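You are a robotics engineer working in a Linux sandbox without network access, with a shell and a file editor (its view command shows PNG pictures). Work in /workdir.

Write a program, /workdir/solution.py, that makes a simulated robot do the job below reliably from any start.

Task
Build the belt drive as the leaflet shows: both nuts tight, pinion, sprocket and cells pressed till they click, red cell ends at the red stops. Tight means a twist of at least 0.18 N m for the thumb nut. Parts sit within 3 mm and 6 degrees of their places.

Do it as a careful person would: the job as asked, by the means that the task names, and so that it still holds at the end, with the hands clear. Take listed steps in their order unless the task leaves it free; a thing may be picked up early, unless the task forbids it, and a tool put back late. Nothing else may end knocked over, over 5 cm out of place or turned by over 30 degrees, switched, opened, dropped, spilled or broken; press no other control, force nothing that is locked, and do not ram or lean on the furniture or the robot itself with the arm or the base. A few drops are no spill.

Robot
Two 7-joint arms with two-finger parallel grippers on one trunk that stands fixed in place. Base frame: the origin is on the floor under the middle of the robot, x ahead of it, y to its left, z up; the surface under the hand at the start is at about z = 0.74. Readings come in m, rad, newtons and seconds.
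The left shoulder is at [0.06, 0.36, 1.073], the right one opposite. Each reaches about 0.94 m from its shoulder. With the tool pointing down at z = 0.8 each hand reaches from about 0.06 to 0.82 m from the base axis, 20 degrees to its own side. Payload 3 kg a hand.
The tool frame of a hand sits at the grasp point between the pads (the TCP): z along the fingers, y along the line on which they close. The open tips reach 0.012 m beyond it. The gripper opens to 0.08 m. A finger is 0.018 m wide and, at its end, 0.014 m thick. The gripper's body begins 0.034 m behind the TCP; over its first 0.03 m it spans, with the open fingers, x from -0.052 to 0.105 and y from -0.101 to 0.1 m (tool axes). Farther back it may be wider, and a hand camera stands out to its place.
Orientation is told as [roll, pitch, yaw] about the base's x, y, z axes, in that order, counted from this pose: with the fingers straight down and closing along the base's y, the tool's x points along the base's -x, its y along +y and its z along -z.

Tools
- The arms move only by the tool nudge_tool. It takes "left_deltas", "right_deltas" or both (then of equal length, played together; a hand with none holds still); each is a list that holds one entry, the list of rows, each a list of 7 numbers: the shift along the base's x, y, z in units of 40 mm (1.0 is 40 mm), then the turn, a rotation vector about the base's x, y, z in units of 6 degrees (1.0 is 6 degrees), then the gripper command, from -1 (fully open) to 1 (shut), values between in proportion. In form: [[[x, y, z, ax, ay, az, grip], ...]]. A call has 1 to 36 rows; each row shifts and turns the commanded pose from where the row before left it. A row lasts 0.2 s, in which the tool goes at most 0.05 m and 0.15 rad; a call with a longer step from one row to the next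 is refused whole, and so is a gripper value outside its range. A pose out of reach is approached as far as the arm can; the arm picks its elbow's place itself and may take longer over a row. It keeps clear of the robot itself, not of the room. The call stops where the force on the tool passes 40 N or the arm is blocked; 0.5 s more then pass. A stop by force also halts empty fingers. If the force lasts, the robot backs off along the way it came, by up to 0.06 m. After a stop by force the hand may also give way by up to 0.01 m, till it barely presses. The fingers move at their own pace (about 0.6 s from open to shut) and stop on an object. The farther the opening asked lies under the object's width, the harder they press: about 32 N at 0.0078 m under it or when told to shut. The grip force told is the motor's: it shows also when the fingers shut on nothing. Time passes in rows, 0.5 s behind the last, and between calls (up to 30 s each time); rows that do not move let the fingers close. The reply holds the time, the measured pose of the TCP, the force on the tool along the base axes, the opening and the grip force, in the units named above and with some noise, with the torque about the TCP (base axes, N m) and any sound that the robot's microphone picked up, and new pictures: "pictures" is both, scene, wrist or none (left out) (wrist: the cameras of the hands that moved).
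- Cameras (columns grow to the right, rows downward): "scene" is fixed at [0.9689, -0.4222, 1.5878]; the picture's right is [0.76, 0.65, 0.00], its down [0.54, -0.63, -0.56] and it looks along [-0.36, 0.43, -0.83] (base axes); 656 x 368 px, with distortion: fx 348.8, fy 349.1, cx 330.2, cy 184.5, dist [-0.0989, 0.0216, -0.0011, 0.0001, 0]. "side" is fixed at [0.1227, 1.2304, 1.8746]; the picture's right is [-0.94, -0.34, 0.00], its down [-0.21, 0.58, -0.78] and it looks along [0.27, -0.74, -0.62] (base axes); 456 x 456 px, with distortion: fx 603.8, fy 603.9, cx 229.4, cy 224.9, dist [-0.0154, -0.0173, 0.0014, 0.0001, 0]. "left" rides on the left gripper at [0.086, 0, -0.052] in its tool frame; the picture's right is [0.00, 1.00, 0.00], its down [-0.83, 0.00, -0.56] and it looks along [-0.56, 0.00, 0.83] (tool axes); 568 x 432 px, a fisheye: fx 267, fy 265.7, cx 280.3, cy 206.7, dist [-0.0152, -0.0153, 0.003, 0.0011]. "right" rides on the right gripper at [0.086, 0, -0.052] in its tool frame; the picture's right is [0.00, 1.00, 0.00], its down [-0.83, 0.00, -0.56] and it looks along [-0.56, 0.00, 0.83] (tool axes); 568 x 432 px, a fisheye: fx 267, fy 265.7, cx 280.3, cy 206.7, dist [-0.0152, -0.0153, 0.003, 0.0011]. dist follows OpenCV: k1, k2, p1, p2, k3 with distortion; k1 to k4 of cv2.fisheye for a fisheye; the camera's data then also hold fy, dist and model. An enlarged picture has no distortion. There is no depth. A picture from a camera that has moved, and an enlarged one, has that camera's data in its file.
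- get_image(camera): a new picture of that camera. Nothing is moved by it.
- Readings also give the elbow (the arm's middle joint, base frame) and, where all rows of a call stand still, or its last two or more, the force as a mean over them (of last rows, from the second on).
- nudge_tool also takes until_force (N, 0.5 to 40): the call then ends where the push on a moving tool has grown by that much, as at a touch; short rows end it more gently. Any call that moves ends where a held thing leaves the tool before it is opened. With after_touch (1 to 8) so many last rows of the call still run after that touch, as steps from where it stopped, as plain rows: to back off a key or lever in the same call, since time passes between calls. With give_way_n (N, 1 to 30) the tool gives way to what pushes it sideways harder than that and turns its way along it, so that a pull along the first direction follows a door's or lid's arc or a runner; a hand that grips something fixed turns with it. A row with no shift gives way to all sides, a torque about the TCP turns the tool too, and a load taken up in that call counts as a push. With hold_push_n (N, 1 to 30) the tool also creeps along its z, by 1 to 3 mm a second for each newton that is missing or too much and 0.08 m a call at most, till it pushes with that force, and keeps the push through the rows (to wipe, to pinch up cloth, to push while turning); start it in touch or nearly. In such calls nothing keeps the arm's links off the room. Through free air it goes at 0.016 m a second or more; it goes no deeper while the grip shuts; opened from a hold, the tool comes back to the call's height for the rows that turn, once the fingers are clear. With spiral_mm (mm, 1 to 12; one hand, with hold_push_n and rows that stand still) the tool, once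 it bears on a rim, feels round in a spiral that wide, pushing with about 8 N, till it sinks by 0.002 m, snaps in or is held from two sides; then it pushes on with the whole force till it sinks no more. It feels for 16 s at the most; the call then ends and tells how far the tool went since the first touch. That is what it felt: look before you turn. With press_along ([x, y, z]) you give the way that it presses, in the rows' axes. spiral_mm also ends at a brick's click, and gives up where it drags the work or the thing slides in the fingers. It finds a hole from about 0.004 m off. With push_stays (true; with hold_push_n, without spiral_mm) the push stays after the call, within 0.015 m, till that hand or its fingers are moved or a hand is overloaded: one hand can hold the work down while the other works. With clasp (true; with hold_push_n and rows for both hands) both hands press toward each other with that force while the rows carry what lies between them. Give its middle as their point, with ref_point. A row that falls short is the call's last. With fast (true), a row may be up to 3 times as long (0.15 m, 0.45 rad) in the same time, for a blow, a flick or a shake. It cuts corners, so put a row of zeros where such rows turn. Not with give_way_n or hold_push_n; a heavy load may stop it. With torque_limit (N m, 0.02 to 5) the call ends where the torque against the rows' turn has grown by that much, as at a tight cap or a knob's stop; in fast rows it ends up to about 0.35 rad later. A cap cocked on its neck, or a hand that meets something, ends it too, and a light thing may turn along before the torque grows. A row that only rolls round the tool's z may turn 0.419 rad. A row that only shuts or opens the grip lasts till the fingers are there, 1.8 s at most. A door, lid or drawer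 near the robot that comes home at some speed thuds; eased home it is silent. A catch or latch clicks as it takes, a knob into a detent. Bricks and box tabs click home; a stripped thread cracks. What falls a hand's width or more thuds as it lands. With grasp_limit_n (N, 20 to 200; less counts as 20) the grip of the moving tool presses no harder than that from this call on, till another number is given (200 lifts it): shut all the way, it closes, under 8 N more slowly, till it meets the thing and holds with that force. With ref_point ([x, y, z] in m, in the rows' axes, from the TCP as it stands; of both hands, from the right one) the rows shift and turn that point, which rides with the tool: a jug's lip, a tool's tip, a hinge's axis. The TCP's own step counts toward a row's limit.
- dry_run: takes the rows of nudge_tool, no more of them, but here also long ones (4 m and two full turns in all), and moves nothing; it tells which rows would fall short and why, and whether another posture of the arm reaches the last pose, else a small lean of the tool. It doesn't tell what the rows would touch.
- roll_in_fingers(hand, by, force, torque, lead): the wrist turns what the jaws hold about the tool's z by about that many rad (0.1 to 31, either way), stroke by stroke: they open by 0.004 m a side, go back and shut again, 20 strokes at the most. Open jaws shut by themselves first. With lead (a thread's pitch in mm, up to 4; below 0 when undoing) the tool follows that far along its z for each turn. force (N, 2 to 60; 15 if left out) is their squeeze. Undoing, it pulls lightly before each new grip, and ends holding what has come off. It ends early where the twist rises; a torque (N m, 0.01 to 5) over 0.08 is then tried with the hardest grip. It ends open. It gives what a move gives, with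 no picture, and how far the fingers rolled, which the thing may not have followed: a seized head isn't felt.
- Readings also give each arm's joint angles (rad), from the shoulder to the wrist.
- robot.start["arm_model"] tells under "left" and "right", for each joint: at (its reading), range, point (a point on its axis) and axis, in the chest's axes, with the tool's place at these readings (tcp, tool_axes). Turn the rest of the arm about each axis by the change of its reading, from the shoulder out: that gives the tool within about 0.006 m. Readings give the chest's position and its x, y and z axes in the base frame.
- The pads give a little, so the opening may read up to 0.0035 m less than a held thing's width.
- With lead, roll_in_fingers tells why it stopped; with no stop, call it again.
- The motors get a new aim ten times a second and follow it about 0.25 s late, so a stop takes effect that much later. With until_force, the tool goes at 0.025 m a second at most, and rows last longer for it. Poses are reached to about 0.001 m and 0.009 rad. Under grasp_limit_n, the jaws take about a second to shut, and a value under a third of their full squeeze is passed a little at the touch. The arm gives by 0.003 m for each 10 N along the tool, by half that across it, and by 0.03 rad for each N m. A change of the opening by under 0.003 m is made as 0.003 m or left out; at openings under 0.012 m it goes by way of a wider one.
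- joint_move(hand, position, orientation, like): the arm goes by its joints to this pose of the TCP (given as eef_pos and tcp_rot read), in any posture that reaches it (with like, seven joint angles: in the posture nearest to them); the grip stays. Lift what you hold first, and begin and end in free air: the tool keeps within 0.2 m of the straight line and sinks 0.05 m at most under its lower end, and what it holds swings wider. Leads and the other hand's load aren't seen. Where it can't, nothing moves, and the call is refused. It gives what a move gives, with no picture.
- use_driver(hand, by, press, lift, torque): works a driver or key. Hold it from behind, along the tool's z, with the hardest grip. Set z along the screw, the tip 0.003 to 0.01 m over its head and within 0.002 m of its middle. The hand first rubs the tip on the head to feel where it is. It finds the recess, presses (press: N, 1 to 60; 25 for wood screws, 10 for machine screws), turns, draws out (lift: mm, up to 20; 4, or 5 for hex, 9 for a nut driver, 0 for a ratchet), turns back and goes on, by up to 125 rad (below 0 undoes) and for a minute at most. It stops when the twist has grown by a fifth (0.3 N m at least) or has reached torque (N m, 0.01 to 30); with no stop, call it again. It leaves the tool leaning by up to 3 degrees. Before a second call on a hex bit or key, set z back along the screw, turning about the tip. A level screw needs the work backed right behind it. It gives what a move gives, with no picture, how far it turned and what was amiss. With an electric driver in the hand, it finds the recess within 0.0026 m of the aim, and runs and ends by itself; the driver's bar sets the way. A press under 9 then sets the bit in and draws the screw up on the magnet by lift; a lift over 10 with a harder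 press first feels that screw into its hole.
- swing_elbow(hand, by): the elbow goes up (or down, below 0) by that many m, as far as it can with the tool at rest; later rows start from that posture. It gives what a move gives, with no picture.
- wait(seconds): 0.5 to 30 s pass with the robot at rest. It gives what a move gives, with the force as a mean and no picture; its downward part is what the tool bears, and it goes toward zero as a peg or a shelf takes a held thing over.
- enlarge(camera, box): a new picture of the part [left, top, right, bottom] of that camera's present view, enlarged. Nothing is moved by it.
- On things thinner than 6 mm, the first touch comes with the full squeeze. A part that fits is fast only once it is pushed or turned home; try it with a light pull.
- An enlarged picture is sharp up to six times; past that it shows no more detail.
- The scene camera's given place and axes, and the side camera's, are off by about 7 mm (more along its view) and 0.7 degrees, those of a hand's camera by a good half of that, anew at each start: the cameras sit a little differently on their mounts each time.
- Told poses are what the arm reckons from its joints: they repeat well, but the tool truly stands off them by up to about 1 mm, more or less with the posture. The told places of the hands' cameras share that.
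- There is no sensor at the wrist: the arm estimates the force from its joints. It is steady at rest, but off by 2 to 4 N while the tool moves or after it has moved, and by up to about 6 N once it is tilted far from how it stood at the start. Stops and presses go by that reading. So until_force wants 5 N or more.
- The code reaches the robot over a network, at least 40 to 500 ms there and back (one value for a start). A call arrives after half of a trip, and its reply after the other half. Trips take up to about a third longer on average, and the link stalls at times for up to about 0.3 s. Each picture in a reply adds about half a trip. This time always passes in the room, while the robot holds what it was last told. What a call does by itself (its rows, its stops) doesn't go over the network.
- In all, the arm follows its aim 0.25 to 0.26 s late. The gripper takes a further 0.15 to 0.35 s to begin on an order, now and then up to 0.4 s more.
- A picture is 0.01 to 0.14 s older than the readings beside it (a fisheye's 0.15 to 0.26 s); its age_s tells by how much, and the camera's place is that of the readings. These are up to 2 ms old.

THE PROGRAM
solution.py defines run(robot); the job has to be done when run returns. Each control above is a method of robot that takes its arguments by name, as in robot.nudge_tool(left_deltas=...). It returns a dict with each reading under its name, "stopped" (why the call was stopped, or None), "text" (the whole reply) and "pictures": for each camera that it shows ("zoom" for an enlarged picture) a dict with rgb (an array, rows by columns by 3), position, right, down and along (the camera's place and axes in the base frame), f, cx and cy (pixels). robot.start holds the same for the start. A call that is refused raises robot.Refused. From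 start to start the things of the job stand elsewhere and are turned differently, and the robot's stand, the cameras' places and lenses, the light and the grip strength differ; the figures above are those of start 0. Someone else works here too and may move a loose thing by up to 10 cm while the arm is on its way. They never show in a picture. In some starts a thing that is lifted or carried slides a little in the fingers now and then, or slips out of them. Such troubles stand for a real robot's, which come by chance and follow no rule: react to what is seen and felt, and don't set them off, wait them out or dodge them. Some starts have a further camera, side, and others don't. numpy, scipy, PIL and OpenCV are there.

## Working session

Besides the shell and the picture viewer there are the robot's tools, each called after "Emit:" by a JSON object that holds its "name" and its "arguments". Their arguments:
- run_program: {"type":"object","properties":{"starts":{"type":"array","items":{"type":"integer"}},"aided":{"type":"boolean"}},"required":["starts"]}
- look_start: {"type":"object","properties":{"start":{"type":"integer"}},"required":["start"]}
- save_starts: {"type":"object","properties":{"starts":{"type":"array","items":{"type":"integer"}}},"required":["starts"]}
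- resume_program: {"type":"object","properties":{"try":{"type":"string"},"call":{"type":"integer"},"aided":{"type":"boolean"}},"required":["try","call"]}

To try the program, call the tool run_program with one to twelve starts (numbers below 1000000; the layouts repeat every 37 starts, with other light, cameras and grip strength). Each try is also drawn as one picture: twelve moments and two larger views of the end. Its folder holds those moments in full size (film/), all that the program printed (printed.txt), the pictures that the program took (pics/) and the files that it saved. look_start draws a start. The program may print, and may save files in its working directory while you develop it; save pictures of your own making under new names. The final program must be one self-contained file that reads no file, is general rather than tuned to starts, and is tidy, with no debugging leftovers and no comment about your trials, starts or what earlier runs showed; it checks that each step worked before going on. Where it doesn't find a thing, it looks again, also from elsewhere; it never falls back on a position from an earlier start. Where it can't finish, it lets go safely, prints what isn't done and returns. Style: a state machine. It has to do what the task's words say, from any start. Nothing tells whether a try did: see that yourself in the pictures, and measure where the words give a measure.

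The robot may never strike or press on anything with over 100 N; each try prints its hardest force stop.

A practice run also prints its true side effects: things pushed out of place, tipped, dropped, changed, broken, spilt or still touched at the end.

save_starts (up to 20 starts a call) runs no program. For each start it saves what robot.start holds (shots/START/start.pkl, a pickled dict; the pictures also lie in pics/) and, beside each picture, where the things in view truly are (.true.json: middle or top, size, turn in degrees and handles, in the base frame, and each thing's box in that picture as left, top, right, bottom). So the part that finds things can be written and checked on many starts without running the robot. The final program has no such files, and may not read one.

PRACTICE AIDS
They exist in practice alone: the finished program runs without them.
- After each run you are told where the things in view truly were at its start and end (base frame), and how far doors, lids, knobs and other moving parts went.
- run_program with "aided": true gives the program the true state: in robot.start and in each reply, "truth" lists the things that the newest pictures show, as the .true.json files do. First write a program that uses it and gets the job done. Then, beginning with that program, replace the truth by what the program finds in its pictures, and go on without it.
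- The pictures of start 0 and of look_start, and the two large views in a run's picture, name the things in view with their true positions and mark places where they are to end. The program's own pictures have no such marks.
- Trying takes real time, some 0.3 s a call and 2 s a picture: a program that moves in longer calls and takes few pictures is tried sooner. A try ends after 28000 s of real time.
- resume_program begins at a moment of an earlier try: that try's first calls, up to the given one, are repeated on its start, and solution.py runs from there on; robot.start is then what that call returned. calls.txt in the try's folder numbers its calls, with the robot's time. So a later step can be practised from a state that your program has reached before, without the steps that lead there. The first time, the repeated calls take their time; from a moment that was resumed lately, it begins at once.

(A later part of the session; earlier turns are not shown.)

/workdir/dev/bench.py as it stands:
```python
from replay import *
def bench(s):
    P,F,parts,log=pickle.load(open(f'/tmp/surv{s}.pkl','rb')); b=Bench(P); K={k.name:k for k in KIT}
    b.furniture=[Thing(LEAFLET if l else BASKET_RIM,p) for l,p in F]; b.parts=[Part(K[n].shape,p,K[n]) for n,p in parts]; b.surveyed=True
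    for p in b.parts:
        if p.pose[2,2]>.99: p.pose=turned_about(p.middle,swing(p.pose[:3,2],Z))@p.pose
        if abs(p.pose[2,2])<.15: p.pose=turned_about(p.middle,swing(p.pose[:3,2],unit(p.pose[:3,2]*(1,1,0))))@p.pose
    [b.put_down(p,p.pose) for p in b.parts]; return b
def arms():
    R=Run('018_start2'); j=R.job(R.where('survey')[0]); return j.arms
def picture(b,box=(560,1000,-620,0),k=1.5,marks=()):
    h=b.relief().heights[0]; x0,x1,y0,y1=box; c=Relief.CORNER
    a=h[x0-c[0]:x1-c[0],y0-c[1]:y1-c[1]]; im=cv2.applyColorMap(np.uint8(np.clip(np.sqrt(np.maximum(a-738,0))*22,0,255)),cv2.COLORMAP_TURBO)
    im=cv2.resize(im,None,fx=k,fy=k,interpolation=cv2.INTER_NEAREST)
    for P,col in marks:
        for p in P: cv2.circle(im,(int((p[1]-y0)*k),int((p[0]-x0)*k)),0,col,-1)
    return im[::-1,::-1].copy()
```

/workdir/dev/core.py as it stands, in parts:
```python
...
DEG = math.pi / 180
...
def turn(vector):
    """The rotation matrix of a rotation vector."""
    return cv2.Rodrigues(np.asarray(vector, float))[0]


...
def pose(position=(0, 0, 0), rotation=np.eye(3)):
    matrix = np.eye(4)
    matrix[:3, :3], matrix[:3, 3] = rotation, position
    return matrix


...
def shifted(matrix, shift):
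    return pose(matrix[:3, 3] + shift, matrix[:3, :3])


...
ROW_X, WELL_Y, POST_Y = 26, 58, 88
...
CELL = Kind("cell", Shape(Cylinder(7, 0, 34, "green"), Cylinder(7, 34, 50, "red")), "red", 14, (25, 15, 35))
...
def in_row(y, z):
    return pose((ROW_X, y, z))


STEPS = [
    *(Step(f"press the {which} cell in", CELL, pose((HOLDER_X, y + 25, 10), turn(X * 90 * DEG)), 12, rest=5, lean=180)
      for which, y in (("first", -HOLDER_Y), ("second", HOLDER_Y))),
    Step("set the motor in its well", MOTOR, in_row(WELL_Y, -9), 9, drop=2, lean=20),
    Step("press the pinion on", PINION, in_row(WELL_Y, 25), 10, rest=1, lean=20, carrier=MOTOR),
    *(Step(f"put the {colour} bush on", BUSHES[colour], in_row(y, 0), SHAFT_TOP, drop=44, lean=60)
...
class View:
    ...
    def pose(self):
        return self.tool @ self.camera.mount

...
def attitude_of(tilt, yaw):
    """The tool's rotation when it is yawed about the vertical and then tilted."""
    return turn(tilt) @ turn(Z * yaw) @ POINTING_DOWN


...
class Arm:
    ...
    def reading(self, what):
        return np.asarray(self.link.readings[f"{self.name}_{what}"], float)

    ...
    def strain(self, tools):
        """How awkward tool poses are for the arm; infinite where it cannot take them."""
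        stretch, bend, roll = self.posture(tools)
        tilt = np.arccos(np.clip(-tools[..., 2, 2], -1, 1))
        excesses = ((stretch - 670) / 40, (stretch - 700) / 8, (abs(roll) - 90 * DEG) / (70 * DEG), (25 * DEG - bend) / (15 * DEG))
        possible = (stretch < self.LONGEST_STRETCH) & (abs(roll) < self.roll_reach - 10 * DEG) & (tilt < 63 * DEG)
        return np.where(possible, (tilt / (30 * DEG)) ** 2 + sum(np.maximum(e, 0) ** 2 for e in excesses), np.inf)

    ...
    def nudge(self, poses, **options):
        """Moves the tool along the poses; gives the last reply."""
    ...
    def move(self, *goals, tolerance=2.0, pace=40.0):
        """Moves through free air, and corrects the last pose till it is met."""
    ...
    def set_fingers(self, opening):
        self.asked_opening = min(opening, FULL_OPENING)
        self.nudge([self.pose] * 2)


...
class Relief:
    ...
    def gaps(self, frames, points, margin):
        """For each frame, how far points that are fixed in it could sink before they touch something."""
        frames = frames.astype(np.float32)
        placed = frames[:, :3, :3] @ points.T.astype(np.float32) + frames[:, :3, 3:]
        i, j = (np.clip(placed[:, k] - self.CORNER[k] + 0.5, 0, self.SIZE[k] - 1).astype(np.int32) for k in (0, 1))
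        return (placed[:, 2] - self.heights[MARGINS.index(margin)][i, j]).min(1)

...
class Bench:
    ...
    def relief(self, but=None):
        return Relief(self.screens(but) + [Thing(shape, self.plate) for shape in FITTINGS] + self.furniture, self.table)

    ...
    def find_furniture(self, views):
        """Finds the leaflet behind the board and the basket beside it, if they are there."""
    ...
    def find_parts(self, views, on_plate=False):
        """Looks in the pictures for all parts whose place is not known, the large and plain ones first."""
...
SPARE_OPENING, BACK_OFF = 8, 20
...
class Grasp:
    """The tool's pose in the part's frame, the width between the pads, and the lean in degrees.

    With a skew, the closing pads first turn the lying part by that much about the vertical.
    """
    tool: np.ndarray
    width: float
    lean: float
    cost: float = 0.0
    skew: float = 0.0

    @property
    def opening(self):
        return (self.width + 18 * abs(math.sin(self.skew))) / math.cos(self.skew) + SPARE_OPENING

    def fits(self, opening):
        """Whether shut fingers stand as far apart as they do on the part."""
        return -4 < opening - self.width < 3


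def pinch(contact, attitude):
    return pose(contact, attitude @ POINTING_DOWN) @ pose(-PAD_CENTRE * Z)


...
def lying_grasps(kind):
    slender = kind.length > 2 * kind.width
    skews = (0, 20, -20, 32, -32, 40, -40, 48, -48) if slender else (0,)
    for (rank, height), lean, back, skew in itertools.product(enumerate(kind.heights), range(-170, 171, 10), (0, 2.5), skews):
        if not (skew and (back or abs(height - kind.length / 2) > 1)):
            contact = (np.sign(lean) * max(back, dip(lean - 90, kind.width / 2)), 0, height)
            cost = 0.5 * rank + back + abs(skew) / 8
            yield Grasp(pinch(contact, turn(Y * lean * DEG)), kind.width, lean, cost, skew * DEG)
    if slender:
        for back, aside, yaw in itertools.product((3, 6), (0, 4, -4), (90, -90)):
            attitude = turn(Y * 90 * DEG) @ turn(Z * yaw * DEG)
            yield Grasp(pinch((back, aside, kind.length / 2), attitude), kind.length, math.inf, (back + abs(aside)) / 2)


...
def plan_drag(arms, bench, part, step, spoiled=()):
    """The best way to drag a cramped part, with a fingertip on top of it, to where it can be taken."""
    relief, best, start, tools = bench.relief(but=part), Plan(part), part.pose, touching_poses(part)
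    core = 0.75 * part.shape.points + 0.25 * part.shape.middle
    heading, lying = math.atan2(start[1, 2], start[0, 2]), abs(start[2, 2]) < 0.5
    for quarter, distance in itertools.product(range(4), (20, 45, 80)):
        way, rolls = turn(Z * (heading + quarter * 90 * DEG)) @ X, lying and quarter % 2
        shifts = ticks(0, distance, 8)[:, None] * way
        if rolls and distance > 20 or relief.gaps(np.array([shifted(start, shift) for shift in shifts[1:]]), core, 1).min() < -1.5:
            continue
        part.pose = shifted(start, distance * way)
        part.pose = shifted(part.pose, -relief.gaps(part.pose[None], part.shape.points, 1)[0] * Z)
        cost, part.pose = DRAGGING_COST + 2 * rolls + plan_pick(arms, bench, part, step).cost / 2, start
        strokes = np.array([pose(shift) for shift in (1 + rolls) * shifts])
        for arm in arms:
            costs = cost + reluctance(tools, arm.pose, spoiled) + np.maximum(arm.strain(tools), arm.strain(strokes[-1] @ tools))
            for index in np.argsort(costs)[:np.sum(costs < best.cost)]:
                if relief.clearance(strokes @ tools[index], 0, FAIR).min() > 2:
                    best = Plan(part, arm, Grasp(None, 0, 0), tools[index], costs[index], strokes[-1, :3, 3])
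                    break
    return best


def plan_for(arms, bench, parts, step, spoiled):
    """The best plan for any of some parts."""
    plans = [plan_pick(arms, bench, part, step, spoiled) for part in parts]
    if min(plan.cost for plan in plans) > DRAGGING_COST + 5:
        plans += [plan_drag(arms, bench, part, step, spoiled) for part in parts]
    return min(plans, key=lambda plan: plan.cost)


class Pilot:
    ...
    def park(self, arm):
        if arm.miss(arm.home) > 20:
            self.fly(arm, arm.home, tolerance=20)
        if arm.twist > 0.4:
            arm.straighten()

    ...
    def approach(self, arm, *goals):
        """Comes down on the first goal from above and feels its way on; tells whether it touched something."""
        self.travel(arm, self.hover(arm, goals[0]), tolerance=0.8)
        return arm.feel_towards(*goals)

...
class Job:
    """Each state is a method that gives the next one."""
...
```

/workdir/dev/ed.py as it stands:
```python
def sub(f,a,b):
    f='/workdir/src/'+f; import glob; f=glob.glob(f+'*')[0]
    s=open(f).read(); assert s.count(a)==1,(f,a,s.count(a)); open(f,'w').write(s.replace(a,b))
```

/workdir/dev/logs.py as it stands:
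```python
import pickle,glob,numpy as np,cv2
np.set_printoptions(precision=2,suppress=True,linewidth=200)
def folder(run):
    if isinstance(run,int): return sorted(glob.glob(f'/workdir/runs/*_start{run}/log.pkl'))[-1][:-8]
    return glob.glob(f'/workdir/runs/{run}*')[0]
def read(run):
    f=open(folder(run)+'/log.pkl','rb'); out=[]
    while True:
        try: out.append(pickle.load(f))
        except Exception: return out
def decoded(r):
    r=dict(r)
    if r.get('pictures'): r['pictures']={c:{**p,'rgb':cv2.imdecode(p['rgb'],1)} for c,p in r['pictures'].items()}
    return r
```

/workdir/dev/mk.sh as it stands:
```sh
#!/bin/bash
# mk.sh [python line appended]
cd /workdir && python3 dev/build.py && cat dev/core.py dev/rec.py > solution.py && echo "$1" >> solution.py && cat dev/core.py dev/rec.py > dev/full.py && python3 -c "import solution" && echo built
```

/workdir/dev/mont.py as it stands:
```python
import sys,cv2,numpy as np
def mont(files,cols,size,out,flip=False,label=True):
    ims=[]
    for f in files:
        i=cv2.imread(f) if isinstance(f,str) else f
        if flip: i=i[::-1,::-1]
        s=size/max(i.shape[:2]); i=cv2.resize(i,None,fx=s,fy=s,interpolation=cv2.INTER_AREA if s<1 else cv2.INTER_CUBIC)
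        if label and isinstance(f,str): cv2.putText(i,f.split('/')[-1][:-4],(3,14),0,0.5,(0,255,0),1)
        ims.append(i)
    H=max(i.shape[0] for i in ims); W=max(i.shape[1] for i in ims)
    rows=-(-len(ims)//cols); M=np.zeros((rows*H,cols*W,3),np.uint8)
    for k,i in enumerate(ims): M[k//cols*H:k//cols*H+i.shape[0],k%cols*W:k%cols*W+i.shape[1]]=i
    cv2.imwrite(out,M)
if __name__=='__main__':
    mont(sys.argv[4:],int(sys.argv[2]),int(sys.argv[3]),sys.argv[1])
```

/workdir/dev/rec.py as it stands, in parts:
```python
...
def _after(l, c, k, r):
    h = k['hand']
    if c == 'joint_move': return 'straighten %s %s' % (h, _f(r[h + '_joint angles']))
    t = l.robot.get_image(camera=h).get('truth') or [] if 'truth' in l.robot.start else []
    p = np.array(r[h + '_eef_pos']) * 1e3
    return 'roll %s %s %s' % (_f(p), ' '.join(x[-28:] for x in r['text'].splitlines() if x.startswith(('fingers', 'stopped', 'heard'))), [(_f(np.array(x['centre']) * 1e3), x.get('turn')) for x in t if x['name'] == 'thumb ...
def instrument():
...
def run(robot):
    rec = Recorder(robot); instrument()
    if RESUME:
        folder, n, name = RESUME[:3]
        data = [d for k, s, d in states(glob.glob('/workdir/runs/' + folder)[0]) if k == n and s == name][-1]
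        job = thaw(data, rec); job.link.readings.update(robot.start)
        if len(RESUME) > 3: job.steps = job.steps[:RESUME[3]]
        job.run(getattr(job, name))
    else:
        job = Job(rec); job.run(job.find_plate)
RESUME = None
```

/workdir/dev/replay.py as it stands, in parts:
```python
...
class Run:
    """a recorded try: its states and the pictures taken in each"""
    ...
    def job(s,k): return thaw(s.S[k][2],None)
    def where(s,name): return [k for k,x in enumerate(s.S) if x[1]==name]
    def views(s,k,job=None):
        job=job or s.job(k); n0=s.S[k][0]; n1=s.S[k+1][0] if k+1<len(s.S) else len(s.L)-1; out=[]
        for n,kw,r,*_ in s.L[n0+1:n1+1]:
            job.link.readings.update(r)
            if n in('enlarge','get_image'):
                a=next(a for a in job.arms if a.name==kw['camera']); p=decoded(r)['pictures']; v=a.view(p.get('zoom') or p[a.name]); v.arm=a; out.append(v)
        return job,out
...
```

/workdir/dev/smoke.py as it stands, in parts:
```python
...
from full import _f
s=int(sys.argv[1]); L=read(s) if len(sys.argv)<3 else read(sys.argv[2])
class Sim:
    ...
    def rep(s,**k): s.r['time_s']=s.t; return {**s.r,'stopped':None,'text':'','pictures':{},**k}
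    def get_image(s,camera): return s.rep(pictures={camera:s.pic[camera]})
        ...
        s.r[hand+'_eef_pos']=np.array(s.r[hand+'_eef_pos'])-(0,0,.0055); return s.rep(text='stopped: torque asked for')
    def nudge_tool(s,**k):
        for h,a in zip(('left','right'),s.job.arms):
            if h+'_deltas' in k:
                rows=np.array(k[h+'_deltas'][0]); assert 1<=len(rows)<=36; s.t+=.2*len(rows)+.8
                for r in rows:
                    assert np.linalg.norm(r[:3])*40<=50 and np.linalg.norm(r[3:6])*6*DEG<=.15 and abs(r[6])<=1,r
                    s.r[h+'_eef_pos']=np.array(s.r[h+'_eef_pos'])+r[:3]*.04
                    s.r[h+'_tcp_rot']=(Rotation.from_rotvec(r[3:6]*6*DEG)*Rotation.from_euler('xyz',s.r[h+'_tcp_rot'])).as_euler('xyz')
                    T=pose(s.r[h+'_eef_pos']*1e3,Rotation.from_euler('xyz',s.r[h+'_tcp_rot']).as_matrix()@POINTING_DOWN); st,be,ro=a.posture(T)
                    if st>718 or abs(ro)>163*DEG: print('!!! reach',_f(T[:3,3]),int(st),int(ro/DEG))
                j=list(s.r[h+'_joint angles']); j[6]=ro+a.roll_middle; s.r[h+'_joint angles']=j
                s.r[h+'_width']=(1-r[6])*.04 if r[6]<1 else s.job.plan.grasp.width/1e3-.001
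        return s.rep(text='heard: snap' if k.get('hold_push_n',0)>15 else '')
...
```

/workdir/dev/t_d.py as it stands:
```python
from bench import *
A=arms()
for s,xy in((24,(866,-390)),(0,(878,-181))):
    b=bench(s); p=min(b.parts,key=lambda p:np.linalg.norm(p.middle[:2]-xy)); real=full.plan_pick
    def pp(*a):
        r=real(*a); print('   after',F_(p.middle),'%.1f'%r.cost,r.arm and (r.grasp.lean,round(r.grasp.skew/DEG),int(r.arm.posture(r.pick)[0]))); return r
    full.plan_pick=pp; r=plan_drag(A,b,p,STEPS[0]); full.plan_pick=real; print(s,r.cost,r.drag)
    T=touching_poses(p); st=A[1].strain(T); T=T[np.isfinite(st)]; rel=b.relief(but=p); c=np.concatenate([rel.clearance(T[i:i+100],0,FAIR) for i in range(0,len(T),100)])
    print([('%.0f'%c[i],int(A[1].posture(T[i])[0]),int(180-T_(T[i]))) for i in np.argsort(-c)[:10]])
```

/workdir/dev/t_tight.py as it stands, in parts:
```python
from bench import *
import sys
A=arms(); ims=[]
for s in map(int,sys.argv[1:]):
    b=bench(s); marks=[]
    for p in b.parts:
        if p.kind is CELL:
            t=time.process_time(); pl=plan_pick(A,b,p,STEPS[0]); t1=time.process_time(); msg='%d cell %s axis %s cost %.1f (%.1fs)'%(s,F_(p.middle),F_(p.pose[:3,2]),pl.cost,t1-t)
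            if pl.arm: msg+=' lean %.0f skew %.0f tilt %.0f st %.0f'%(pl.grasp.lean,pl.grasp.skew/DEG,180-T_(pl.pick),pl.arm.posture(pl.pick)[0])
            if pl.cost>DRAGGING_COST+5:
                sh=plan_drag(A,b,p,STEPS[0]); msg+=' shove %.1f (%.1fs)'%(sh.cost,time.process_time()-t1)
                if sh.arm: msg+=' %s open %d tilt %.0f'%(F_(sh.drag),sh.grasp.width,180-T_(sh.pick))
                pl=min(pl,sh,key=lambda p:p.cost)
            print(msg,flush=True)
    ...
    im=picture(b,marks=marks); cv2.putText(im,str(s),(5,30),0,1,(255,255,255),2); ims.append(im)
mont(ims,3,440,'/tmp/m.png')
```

```bash
cd /workdir/dev && python3 - <<'E'
from ed import sub
sub('60','''        return (self.width + 18 * abs(math.sin(self.skew))) / math.cos(self.skew) + SPARE_OPENING
''','''        if math.isinf(self.lean):
            return self.width + SPARE_OPENING + 2 * bool(self.skew)
        return (self.width + 18 * abs(math.sin(self.skew))) / math.cos(self.skew) + SPARE_OPENING
''')
sub('60','''    With a skew, the closing pads first turn the lying part by that much about the vertical.
''','''    The lean is infinite for a part that is held by its ends.  With a skew, the closing pads
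    first turn the lying part by that much about the vertical.
''')
sub('60','''        for back, aside, yaw in itertools.product((3, 6), (0, 4, -4), (90, -90)):
            attitude = turn(Y * 90 * DEG) @ turn(Z * yaw * DEG)
            yield Grasp(pinch((back, aside, kind.length / 2), attitude), kind.length, math.inf, (back + abs(aside)) / 2)
''','''        slants = ((0, 0), (4, 0), (-4, 0), (0, 14), (0, -14), (0, 26), (0, -26))
        for back, (aside, skew), yaw in itertools.product((3, 6), slants, (90, -90)):
            tool = pinch((back, aside, kind.length / 2), turn(Y * 90 * DEG) @ turn(Z * yaw * DEG))
            yield Grasp(tool, kind.length, math.inf, (back + abs(aside)) / 2 + abs(skew) / 6, skew * DEG)
''')
sub('60','''        part.pose = shifted(part.pose, -relief.gaps(part.pose[None], part.shape.points, 1)[0] * Z)
''','''        part.pose = shifted(part.pose, -max(0, relief.gaps(part.pose[None], part.shape.points, 1)[0]) * Z)
''')
E
./mk.sh; python3 t_d.py;  timeout 500 python3 t_tight.py 0 9 24 15 30 35
```

```text
built
   after (884.3,-398.5,747.3) inf None
   after (875.3,-371.7,747.3) inf None
   after (886.4,-349.3,747.3) inf None
   after (901.9,-317.9,747.3) inf None
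   after (848.5,-380.7,747.3) inf None
24 inf None
[('13', 707, 40), ('12', 698, 41), ('12', 711, 41), ('12', 690, 41), ('11', 701, 22), ('10', 708, 31), ('7', 705, 14), ('6', 695, 31), ('5', 712, 14), ('4', 698, 14)]
   after (858.0,-180.1,745.4) 21.1 (inf, 0, 692)
0 36.54495144860747 [-39.89   2.91   0.  ]
[('4', 665, 39), ('3', 668, 41), ('2', 670, 39), ('1', 707, 41), ('1', 673, 41), ('0', 664, 41), ('-0', 673, 39), ('-1', 664, 41), ('-1', 680, 41), ('-1', 665, 40)]
0 cell (818.2,-283.8,756.2) axis (0.9,0.4,0.0) cost 22.0 (0.8s) lean inf skew -26 tilt 8 st 685
0 cell (878.0,-181.6,745.4) axis (0.1,1.0,-0.0) cost inf (0.6s) shove 36.5 (0.9s) (-39.9,2.9,0.0) open 0 tilt 40
9 cell (808.6,-383.9,755.4) axis (1.0,-0.2,0.0) cost inf (0.7s) shove 30.6 (7.2s) (-77.8,18.5,0.0) open 0 tilt 22
9 cell (734.1,-204.7,759.2) axis (0.4,0.9,-0.2) cost 17.6 (1.4s) lean inf skew 0 tilt 9 st 632
24 cell (807.4,-244.0,756.3) axis (-0.9,-0.5,0.0) cost 3.3 (0.5s) lean 80 skew 0 tilt 10 st 646
24 cell (866.4,-389.6,747.3) axis (-0.4,-0.9,0.0) cost 33.3 (0.7s) lean 130 skew 40 tilt 40 st 713 shove inf (3.7s)
15 cell (763.0,-345.2,756.4) axis (1.0,-0.3,-0.0) cost 21.3 (0.9s) lean inf skew 14 tilt 30 st 644
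15 cell (663.4,-204.2,756.4) axis (0.9,-0.5,0.0) cost 8.1 (1.3s) lean 90 skew 48 tilt 0 st 545
30 cell (749.9,-375.4,755.6) axis (0.7,-0.7,0.0) cost 13.0 (0.7s) lean 100 skew -40 tilt 10 st 611
30 cell (754.1,-227.1,761.6) axis (-0.0,-1.0,0.0) cost 1.9 (0.4s) lean 90 skew 0 tilt 0 st 626
35 cell (791.6,-157.2,755.4) axis (0.3,1.0,0.0) cost 5.7 (0.5s) lean -90 skew 0 tilt 0 st 679
35 cell (742.1,-277.2,755.4) axis (0.9,-0.3,-0.0) cost 20.0 (0.7s) lean inf skew 0 tilt 30 st 669
```

```bash
cd /workdir/dev && python3 - <<'E'
from ed import sub
sub('60','''    for (rank, height), lean, back, skew in itertools.product(enumerate(kind.heights), range(-170, 171, 10), (0, 2.5), skews):
''','''    leans = (*range(-170, 171, 10), 45, -45, 135, -135)
    for (rank, height), lean, back, skew in itertools.product(enumerate(kind.heights), leans, (0, 2.5), skews):
''')
s=open('rec.py').read()
s=s.replace("x.get('turn')","x.get('yaw'), x.get('tilt')")
s=s.replace("""        job = Job(rec); job.run(job.find_plate)
""","""        job = Job(rec); job.run(job.find_plate)
    if TWIST and not job.steps and 'truth' in robot.start: twist_test(job)
def twist_test(job):
    for y, arm in zip((POST_Y, -POST_Y), job.arms):
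        tools = np.array([job.bench.plate @ in_row(y, 79) @ pose(rotation=attitude_of(0 * Z, a * DEG)) for a in (90, -90)]); T = tools[arm.strain(tools).argmin()]
        arm.set_fingers(36); job.pilot.approach(arm, shifted(T, 25 * Z), T); arm.set_fingers(0)
        yaw = lambda: [x['yaw'] for x in job.link.robot.get_image(camera=arm.name)['truth'] if x['name'] == 'thumb nut' and abs(x['centre'][1] * 1e3 - T[1, 3]) < 9]
        out = []
        for i in range(5):
            out.append('%s %.2f' % (yaw(), arm.reading('moment')[2])); arm.nudge([arm.pose, arm.pose @ pose(rotation=turn(Z * 1.2 * DEG))], torque_limit=0.3)
            if abs(arm.reading('moment')[2]) > .3: break
        print('  twist', out, yaw(), '%.2f' % arm.reading('moment')[2]); arm.set_fingers(36); arm.move(shifted(arm.pose, 30 * Z)); job.pilot.park(arm)
TWIST = False
""")
open('rec.py','w').write(s)
E
./mk.sh "TWIST=True"; timeout 500 python3 t_tight.py 24; sed -i 's/job.plan.grasp.width\/1e3-.001/job.plan.grasp.width\/1e3-.001/; s/text=.stopped: torque asked for./text="fingers rolled: 40\\nstopped: torque asked for"/; s/^Job.lose=.*/Job.lose=lambda j,p:j.again(j.choose_part)/' smoke.py; python3 - <<'E'
s=open('/workdir/dev/smoke.py').read()
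s=s.replace("    def nudge_tool","    def joint_move(s,**k): return s.rep()\n    def nudge_tool").replace("L=read(s) if","L=read('018_start2') if")
open('/workdir/dev/smoke.py','w').write(s)
E
for s in 9 17; do timeout 250 python3 smoke.py $s 2>&1 | grep -v "^\[\|seen\|in hand\|seat\|push" | tr '\n' ';' | sed 's/  */ /g; s/plan //g; s/skew 0 //g' | cut -c1-2200; echo; done
```

```text
built
24 cell (807.4,-244.0,756.3) axis (-0.9,-0.5,0.0) cost 3.3 (0.7s) lean 80 skew 0 tilt 10 st 646
24 cell (866.4,-389.6,747.3) axis (-0.4,-0.9,0.0) cost 33.3 (0.9s) lean 130 skew 40 tilt 40 st 713 shove inf (4.8s)
 right cost 17.6 lean inf tilt 9 st 632; right cost 16.6 lean inf tilt 9 st 632; right cost 2.2 lean 90 tilt 0 st 507; right cost 1.2 lean 90 tilt 0 st 507;Done: press the first cell in.; DRAG (-77.8,18.5,0.0)right cost 31.3 lean 0 tilt 22 st 630; DRAG (-77.8,18.5,0.0)right cost 30.3 lean 0 tilt 22 st 630; right cost 20.0 lean inf tilt 30 st 658; right cost 19.0 lean inf tilt 30 st 658; right cost 1.5 lean 90 tilt 0 st 507; right cost 0.5 lean 90 tilt 0 st 507;Done: press the second cell in.; left cost 18.3 lean -50 tilt 42 st 494; left cost 17.3 lean -50 tilt 42 st 494;!!! reach (538.5,48.8,840.5) 410 163;!!! reach (543.4,58.4,840.5) 416 -167; left cost 2.5 lean 0 tilt 0 st 489; left cost 1.5 lean 0 tilt 0 st 489;Done: set the motor in its well.; left cost 1.2 lean 10 tilt 10 st 501; left cost 0.2 lean 10 tilt 10 st 497;Done: press the pinion on.; left cost 2.8 lean 0 tilt 0 st 661; left cost 1.8 lean 0 tilt 0 st 661;Done: put the white bush on.; left cost 2.5 lean 0 tilt 0 st 608; left cost 1.5 lean 0 tilt 0 st 608;Done: put the yellow bush on.; right cost 2.6 lean -10 tilt 10 st 689; right cost 1.6 lean -10 tilt 10 st 689;Done: put the blue bush on.; right cost 1.2 lean 10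 tilt 10 st 540; right cost 0.2 lean 10 tilt 10 st 540;Done: put the white gear on.; right cost 1.0 lean 0 tilt 0 st 553; right cost 0.0 lean 0 tilt 0 st 553;Done: put the yellow gear on.; right cost 1.5 lean 20 tilt 5 st 430; right cost 0.5 lean 20 tilt 5 st 430;Done: put the blue gear on.; left cost 9.8 lean 50 tilt 50 st 684; left cost 8.8 lean 50 tilt 50 st 684;Done: put the bridge on.; left cost 1.0 lean 0 tilt 0 st 669; left cost 0.0 lean 0 tilt 0 st 669; roll (684.1,31.2,838.8) fingers rolled: 40 stopped: torque asked for [];Done: tighten the first nut.; left cost 14.0 lean 20 tilt 20 st 674; left cost 13.0 lean 20 tilt 20 st 674; right cost 2.5 lean 0 tilt 0 st 628; right cost 1.5 lean 0 tilt 0 st 628; roll (684.0,-144.8,838.8) fingers rolled: 40 stopped: torque asked for [];Done: tighten the second nut.; right cost 1.2 lean 10 tilt 10 st 453; right cost 0.2 lean 10 tilt 10 st 453;Done: press the sprocket on.;644.4000000000002 469 33.479208756;

 right cost 3.7 lean 100 tilt 8 st 662; right cost 2.7 lean 100 tilt 8 st 662;Done: press the first cell in.; right cost 6.1 lean 80 skew -20 tilt 7 st 669; right cost 5.1 lean 80 skew -20 tilt 7 st 669;Done: press the second cell in.; left cost 4.0 lean 0 tilt 0 st 536; left cost 3.0 lean 0 tilt 0 st 536;Done: set the motor in its well.; left cost 1.2 lean 10 tilt 10 st 499; left cost 0.2 lean 10 tilt 10 st 499;Done: press the pinion on.; left cost 9.2 lean -50 tilt 47 st 380;!!! reach (574.1,214.7,846.7) 387 179; left cost 8.2 lean -50 tilt 47 st 380;Done: put the white bush on.; left cost 2.5 lean 0 tilt 0 st 645; left cost 1.5 lean 0 tilt 0 st 645;Done: put the yellow bush on.; left cost 2.8 lean -10 tilt 10 st 694; left cost 1.8 lean -10 tilt 10 st 694;Done: put the blue bush on.; right cost 1.1 lean 0 tilt 9 st 567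; right cost 0.1 lean 0 tilt 9 st 567;Done: put the white gear on.; right cost 1.1 lean 0 tilt 8 st 643; right cost 0.1 lean 0 tilt 8 st 643;Done: put the yellow gear on.; right cost 1.0 lean 0 tilt 0 st 462; right cost 0.0 lean 0 tilt 0 st 462;Done: put the blue gear on.; left cost 5.2 lean -10 tilt 12 st 697; left cost 4.2 lean -10 tilt 12 st 697;Done: put the bridge on.; left cost 1.0 lean 0 tilt 0 st 597; left cost 0.0 lean 0 tilt 0 st 597; roll (683.5,131.0,838.6) fingers rolled: 40 stopped: torque asked for [];Done: tighten the first nut.; left cost 1.0 lean 0 tilt 0 st 634; left cost 0.0 lean 0 tilt 0 st 634; roll (683.6,-45.0,838.6) fingers rolled: 40 stopped: torque asked for [];Done: tighten the second nut.; right cost 1.1 lean 0 tilt 0 st 452; right cost 0.1 lean 0 tilt 0 st 452;Done: press the sprocket on.;551.4000000000003 404 13.969120453;
```

```bash
cd /workdir/dev && free -m; cat /sys/fs/cgroup/memory.max 2>/dev/null; df -h /workdir | tail -1; du -sh ../runs/018_start2 ../runs; python3 - <<'E'
import resource
from core import *
print('import',resource.getrusage(0).ru_maxrss/1e3)
from replay import *
R=Run('018_start2'); R.L=R.L[:60]; print('log',resource.getrusage(0).ru_maxrss/1e3)
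k=R.where('survey')[0]; j,V=R.views(k); after=R.job(k+1); b=after.bench; b.parts=[]
for a,a2 in zip(j.arms,after.arms): a.camera.mount,a.camera.board_colour=a2.camera.mount,a2.camera.board_colour
W=[v for v in V if v.fisheye is not None]; b.find_furniture(W[1:3]+W[6:8]); b.find_parts(W); print(len(b.parts),'parts',resource.getrusage(0).ru_maxrss/1e3)
plan_for(after.arms,b,[p for p in b.parts if p.kind is CELL],STEPS[0],[]); print(resource.getrusage(0).ru_maxrss/1e3)
E
```

```text
               total        used        free      shared  buff/cache   available
Mem:            3984         304        3525          13         382        3680
Swap:              0           0           0
/dev/vda        252G  3.0G   79G   4% /
118M	../runs/018_start2
1.3G	../runs
import 84.6
log 121.08
14 parts 254.824
254.824
```

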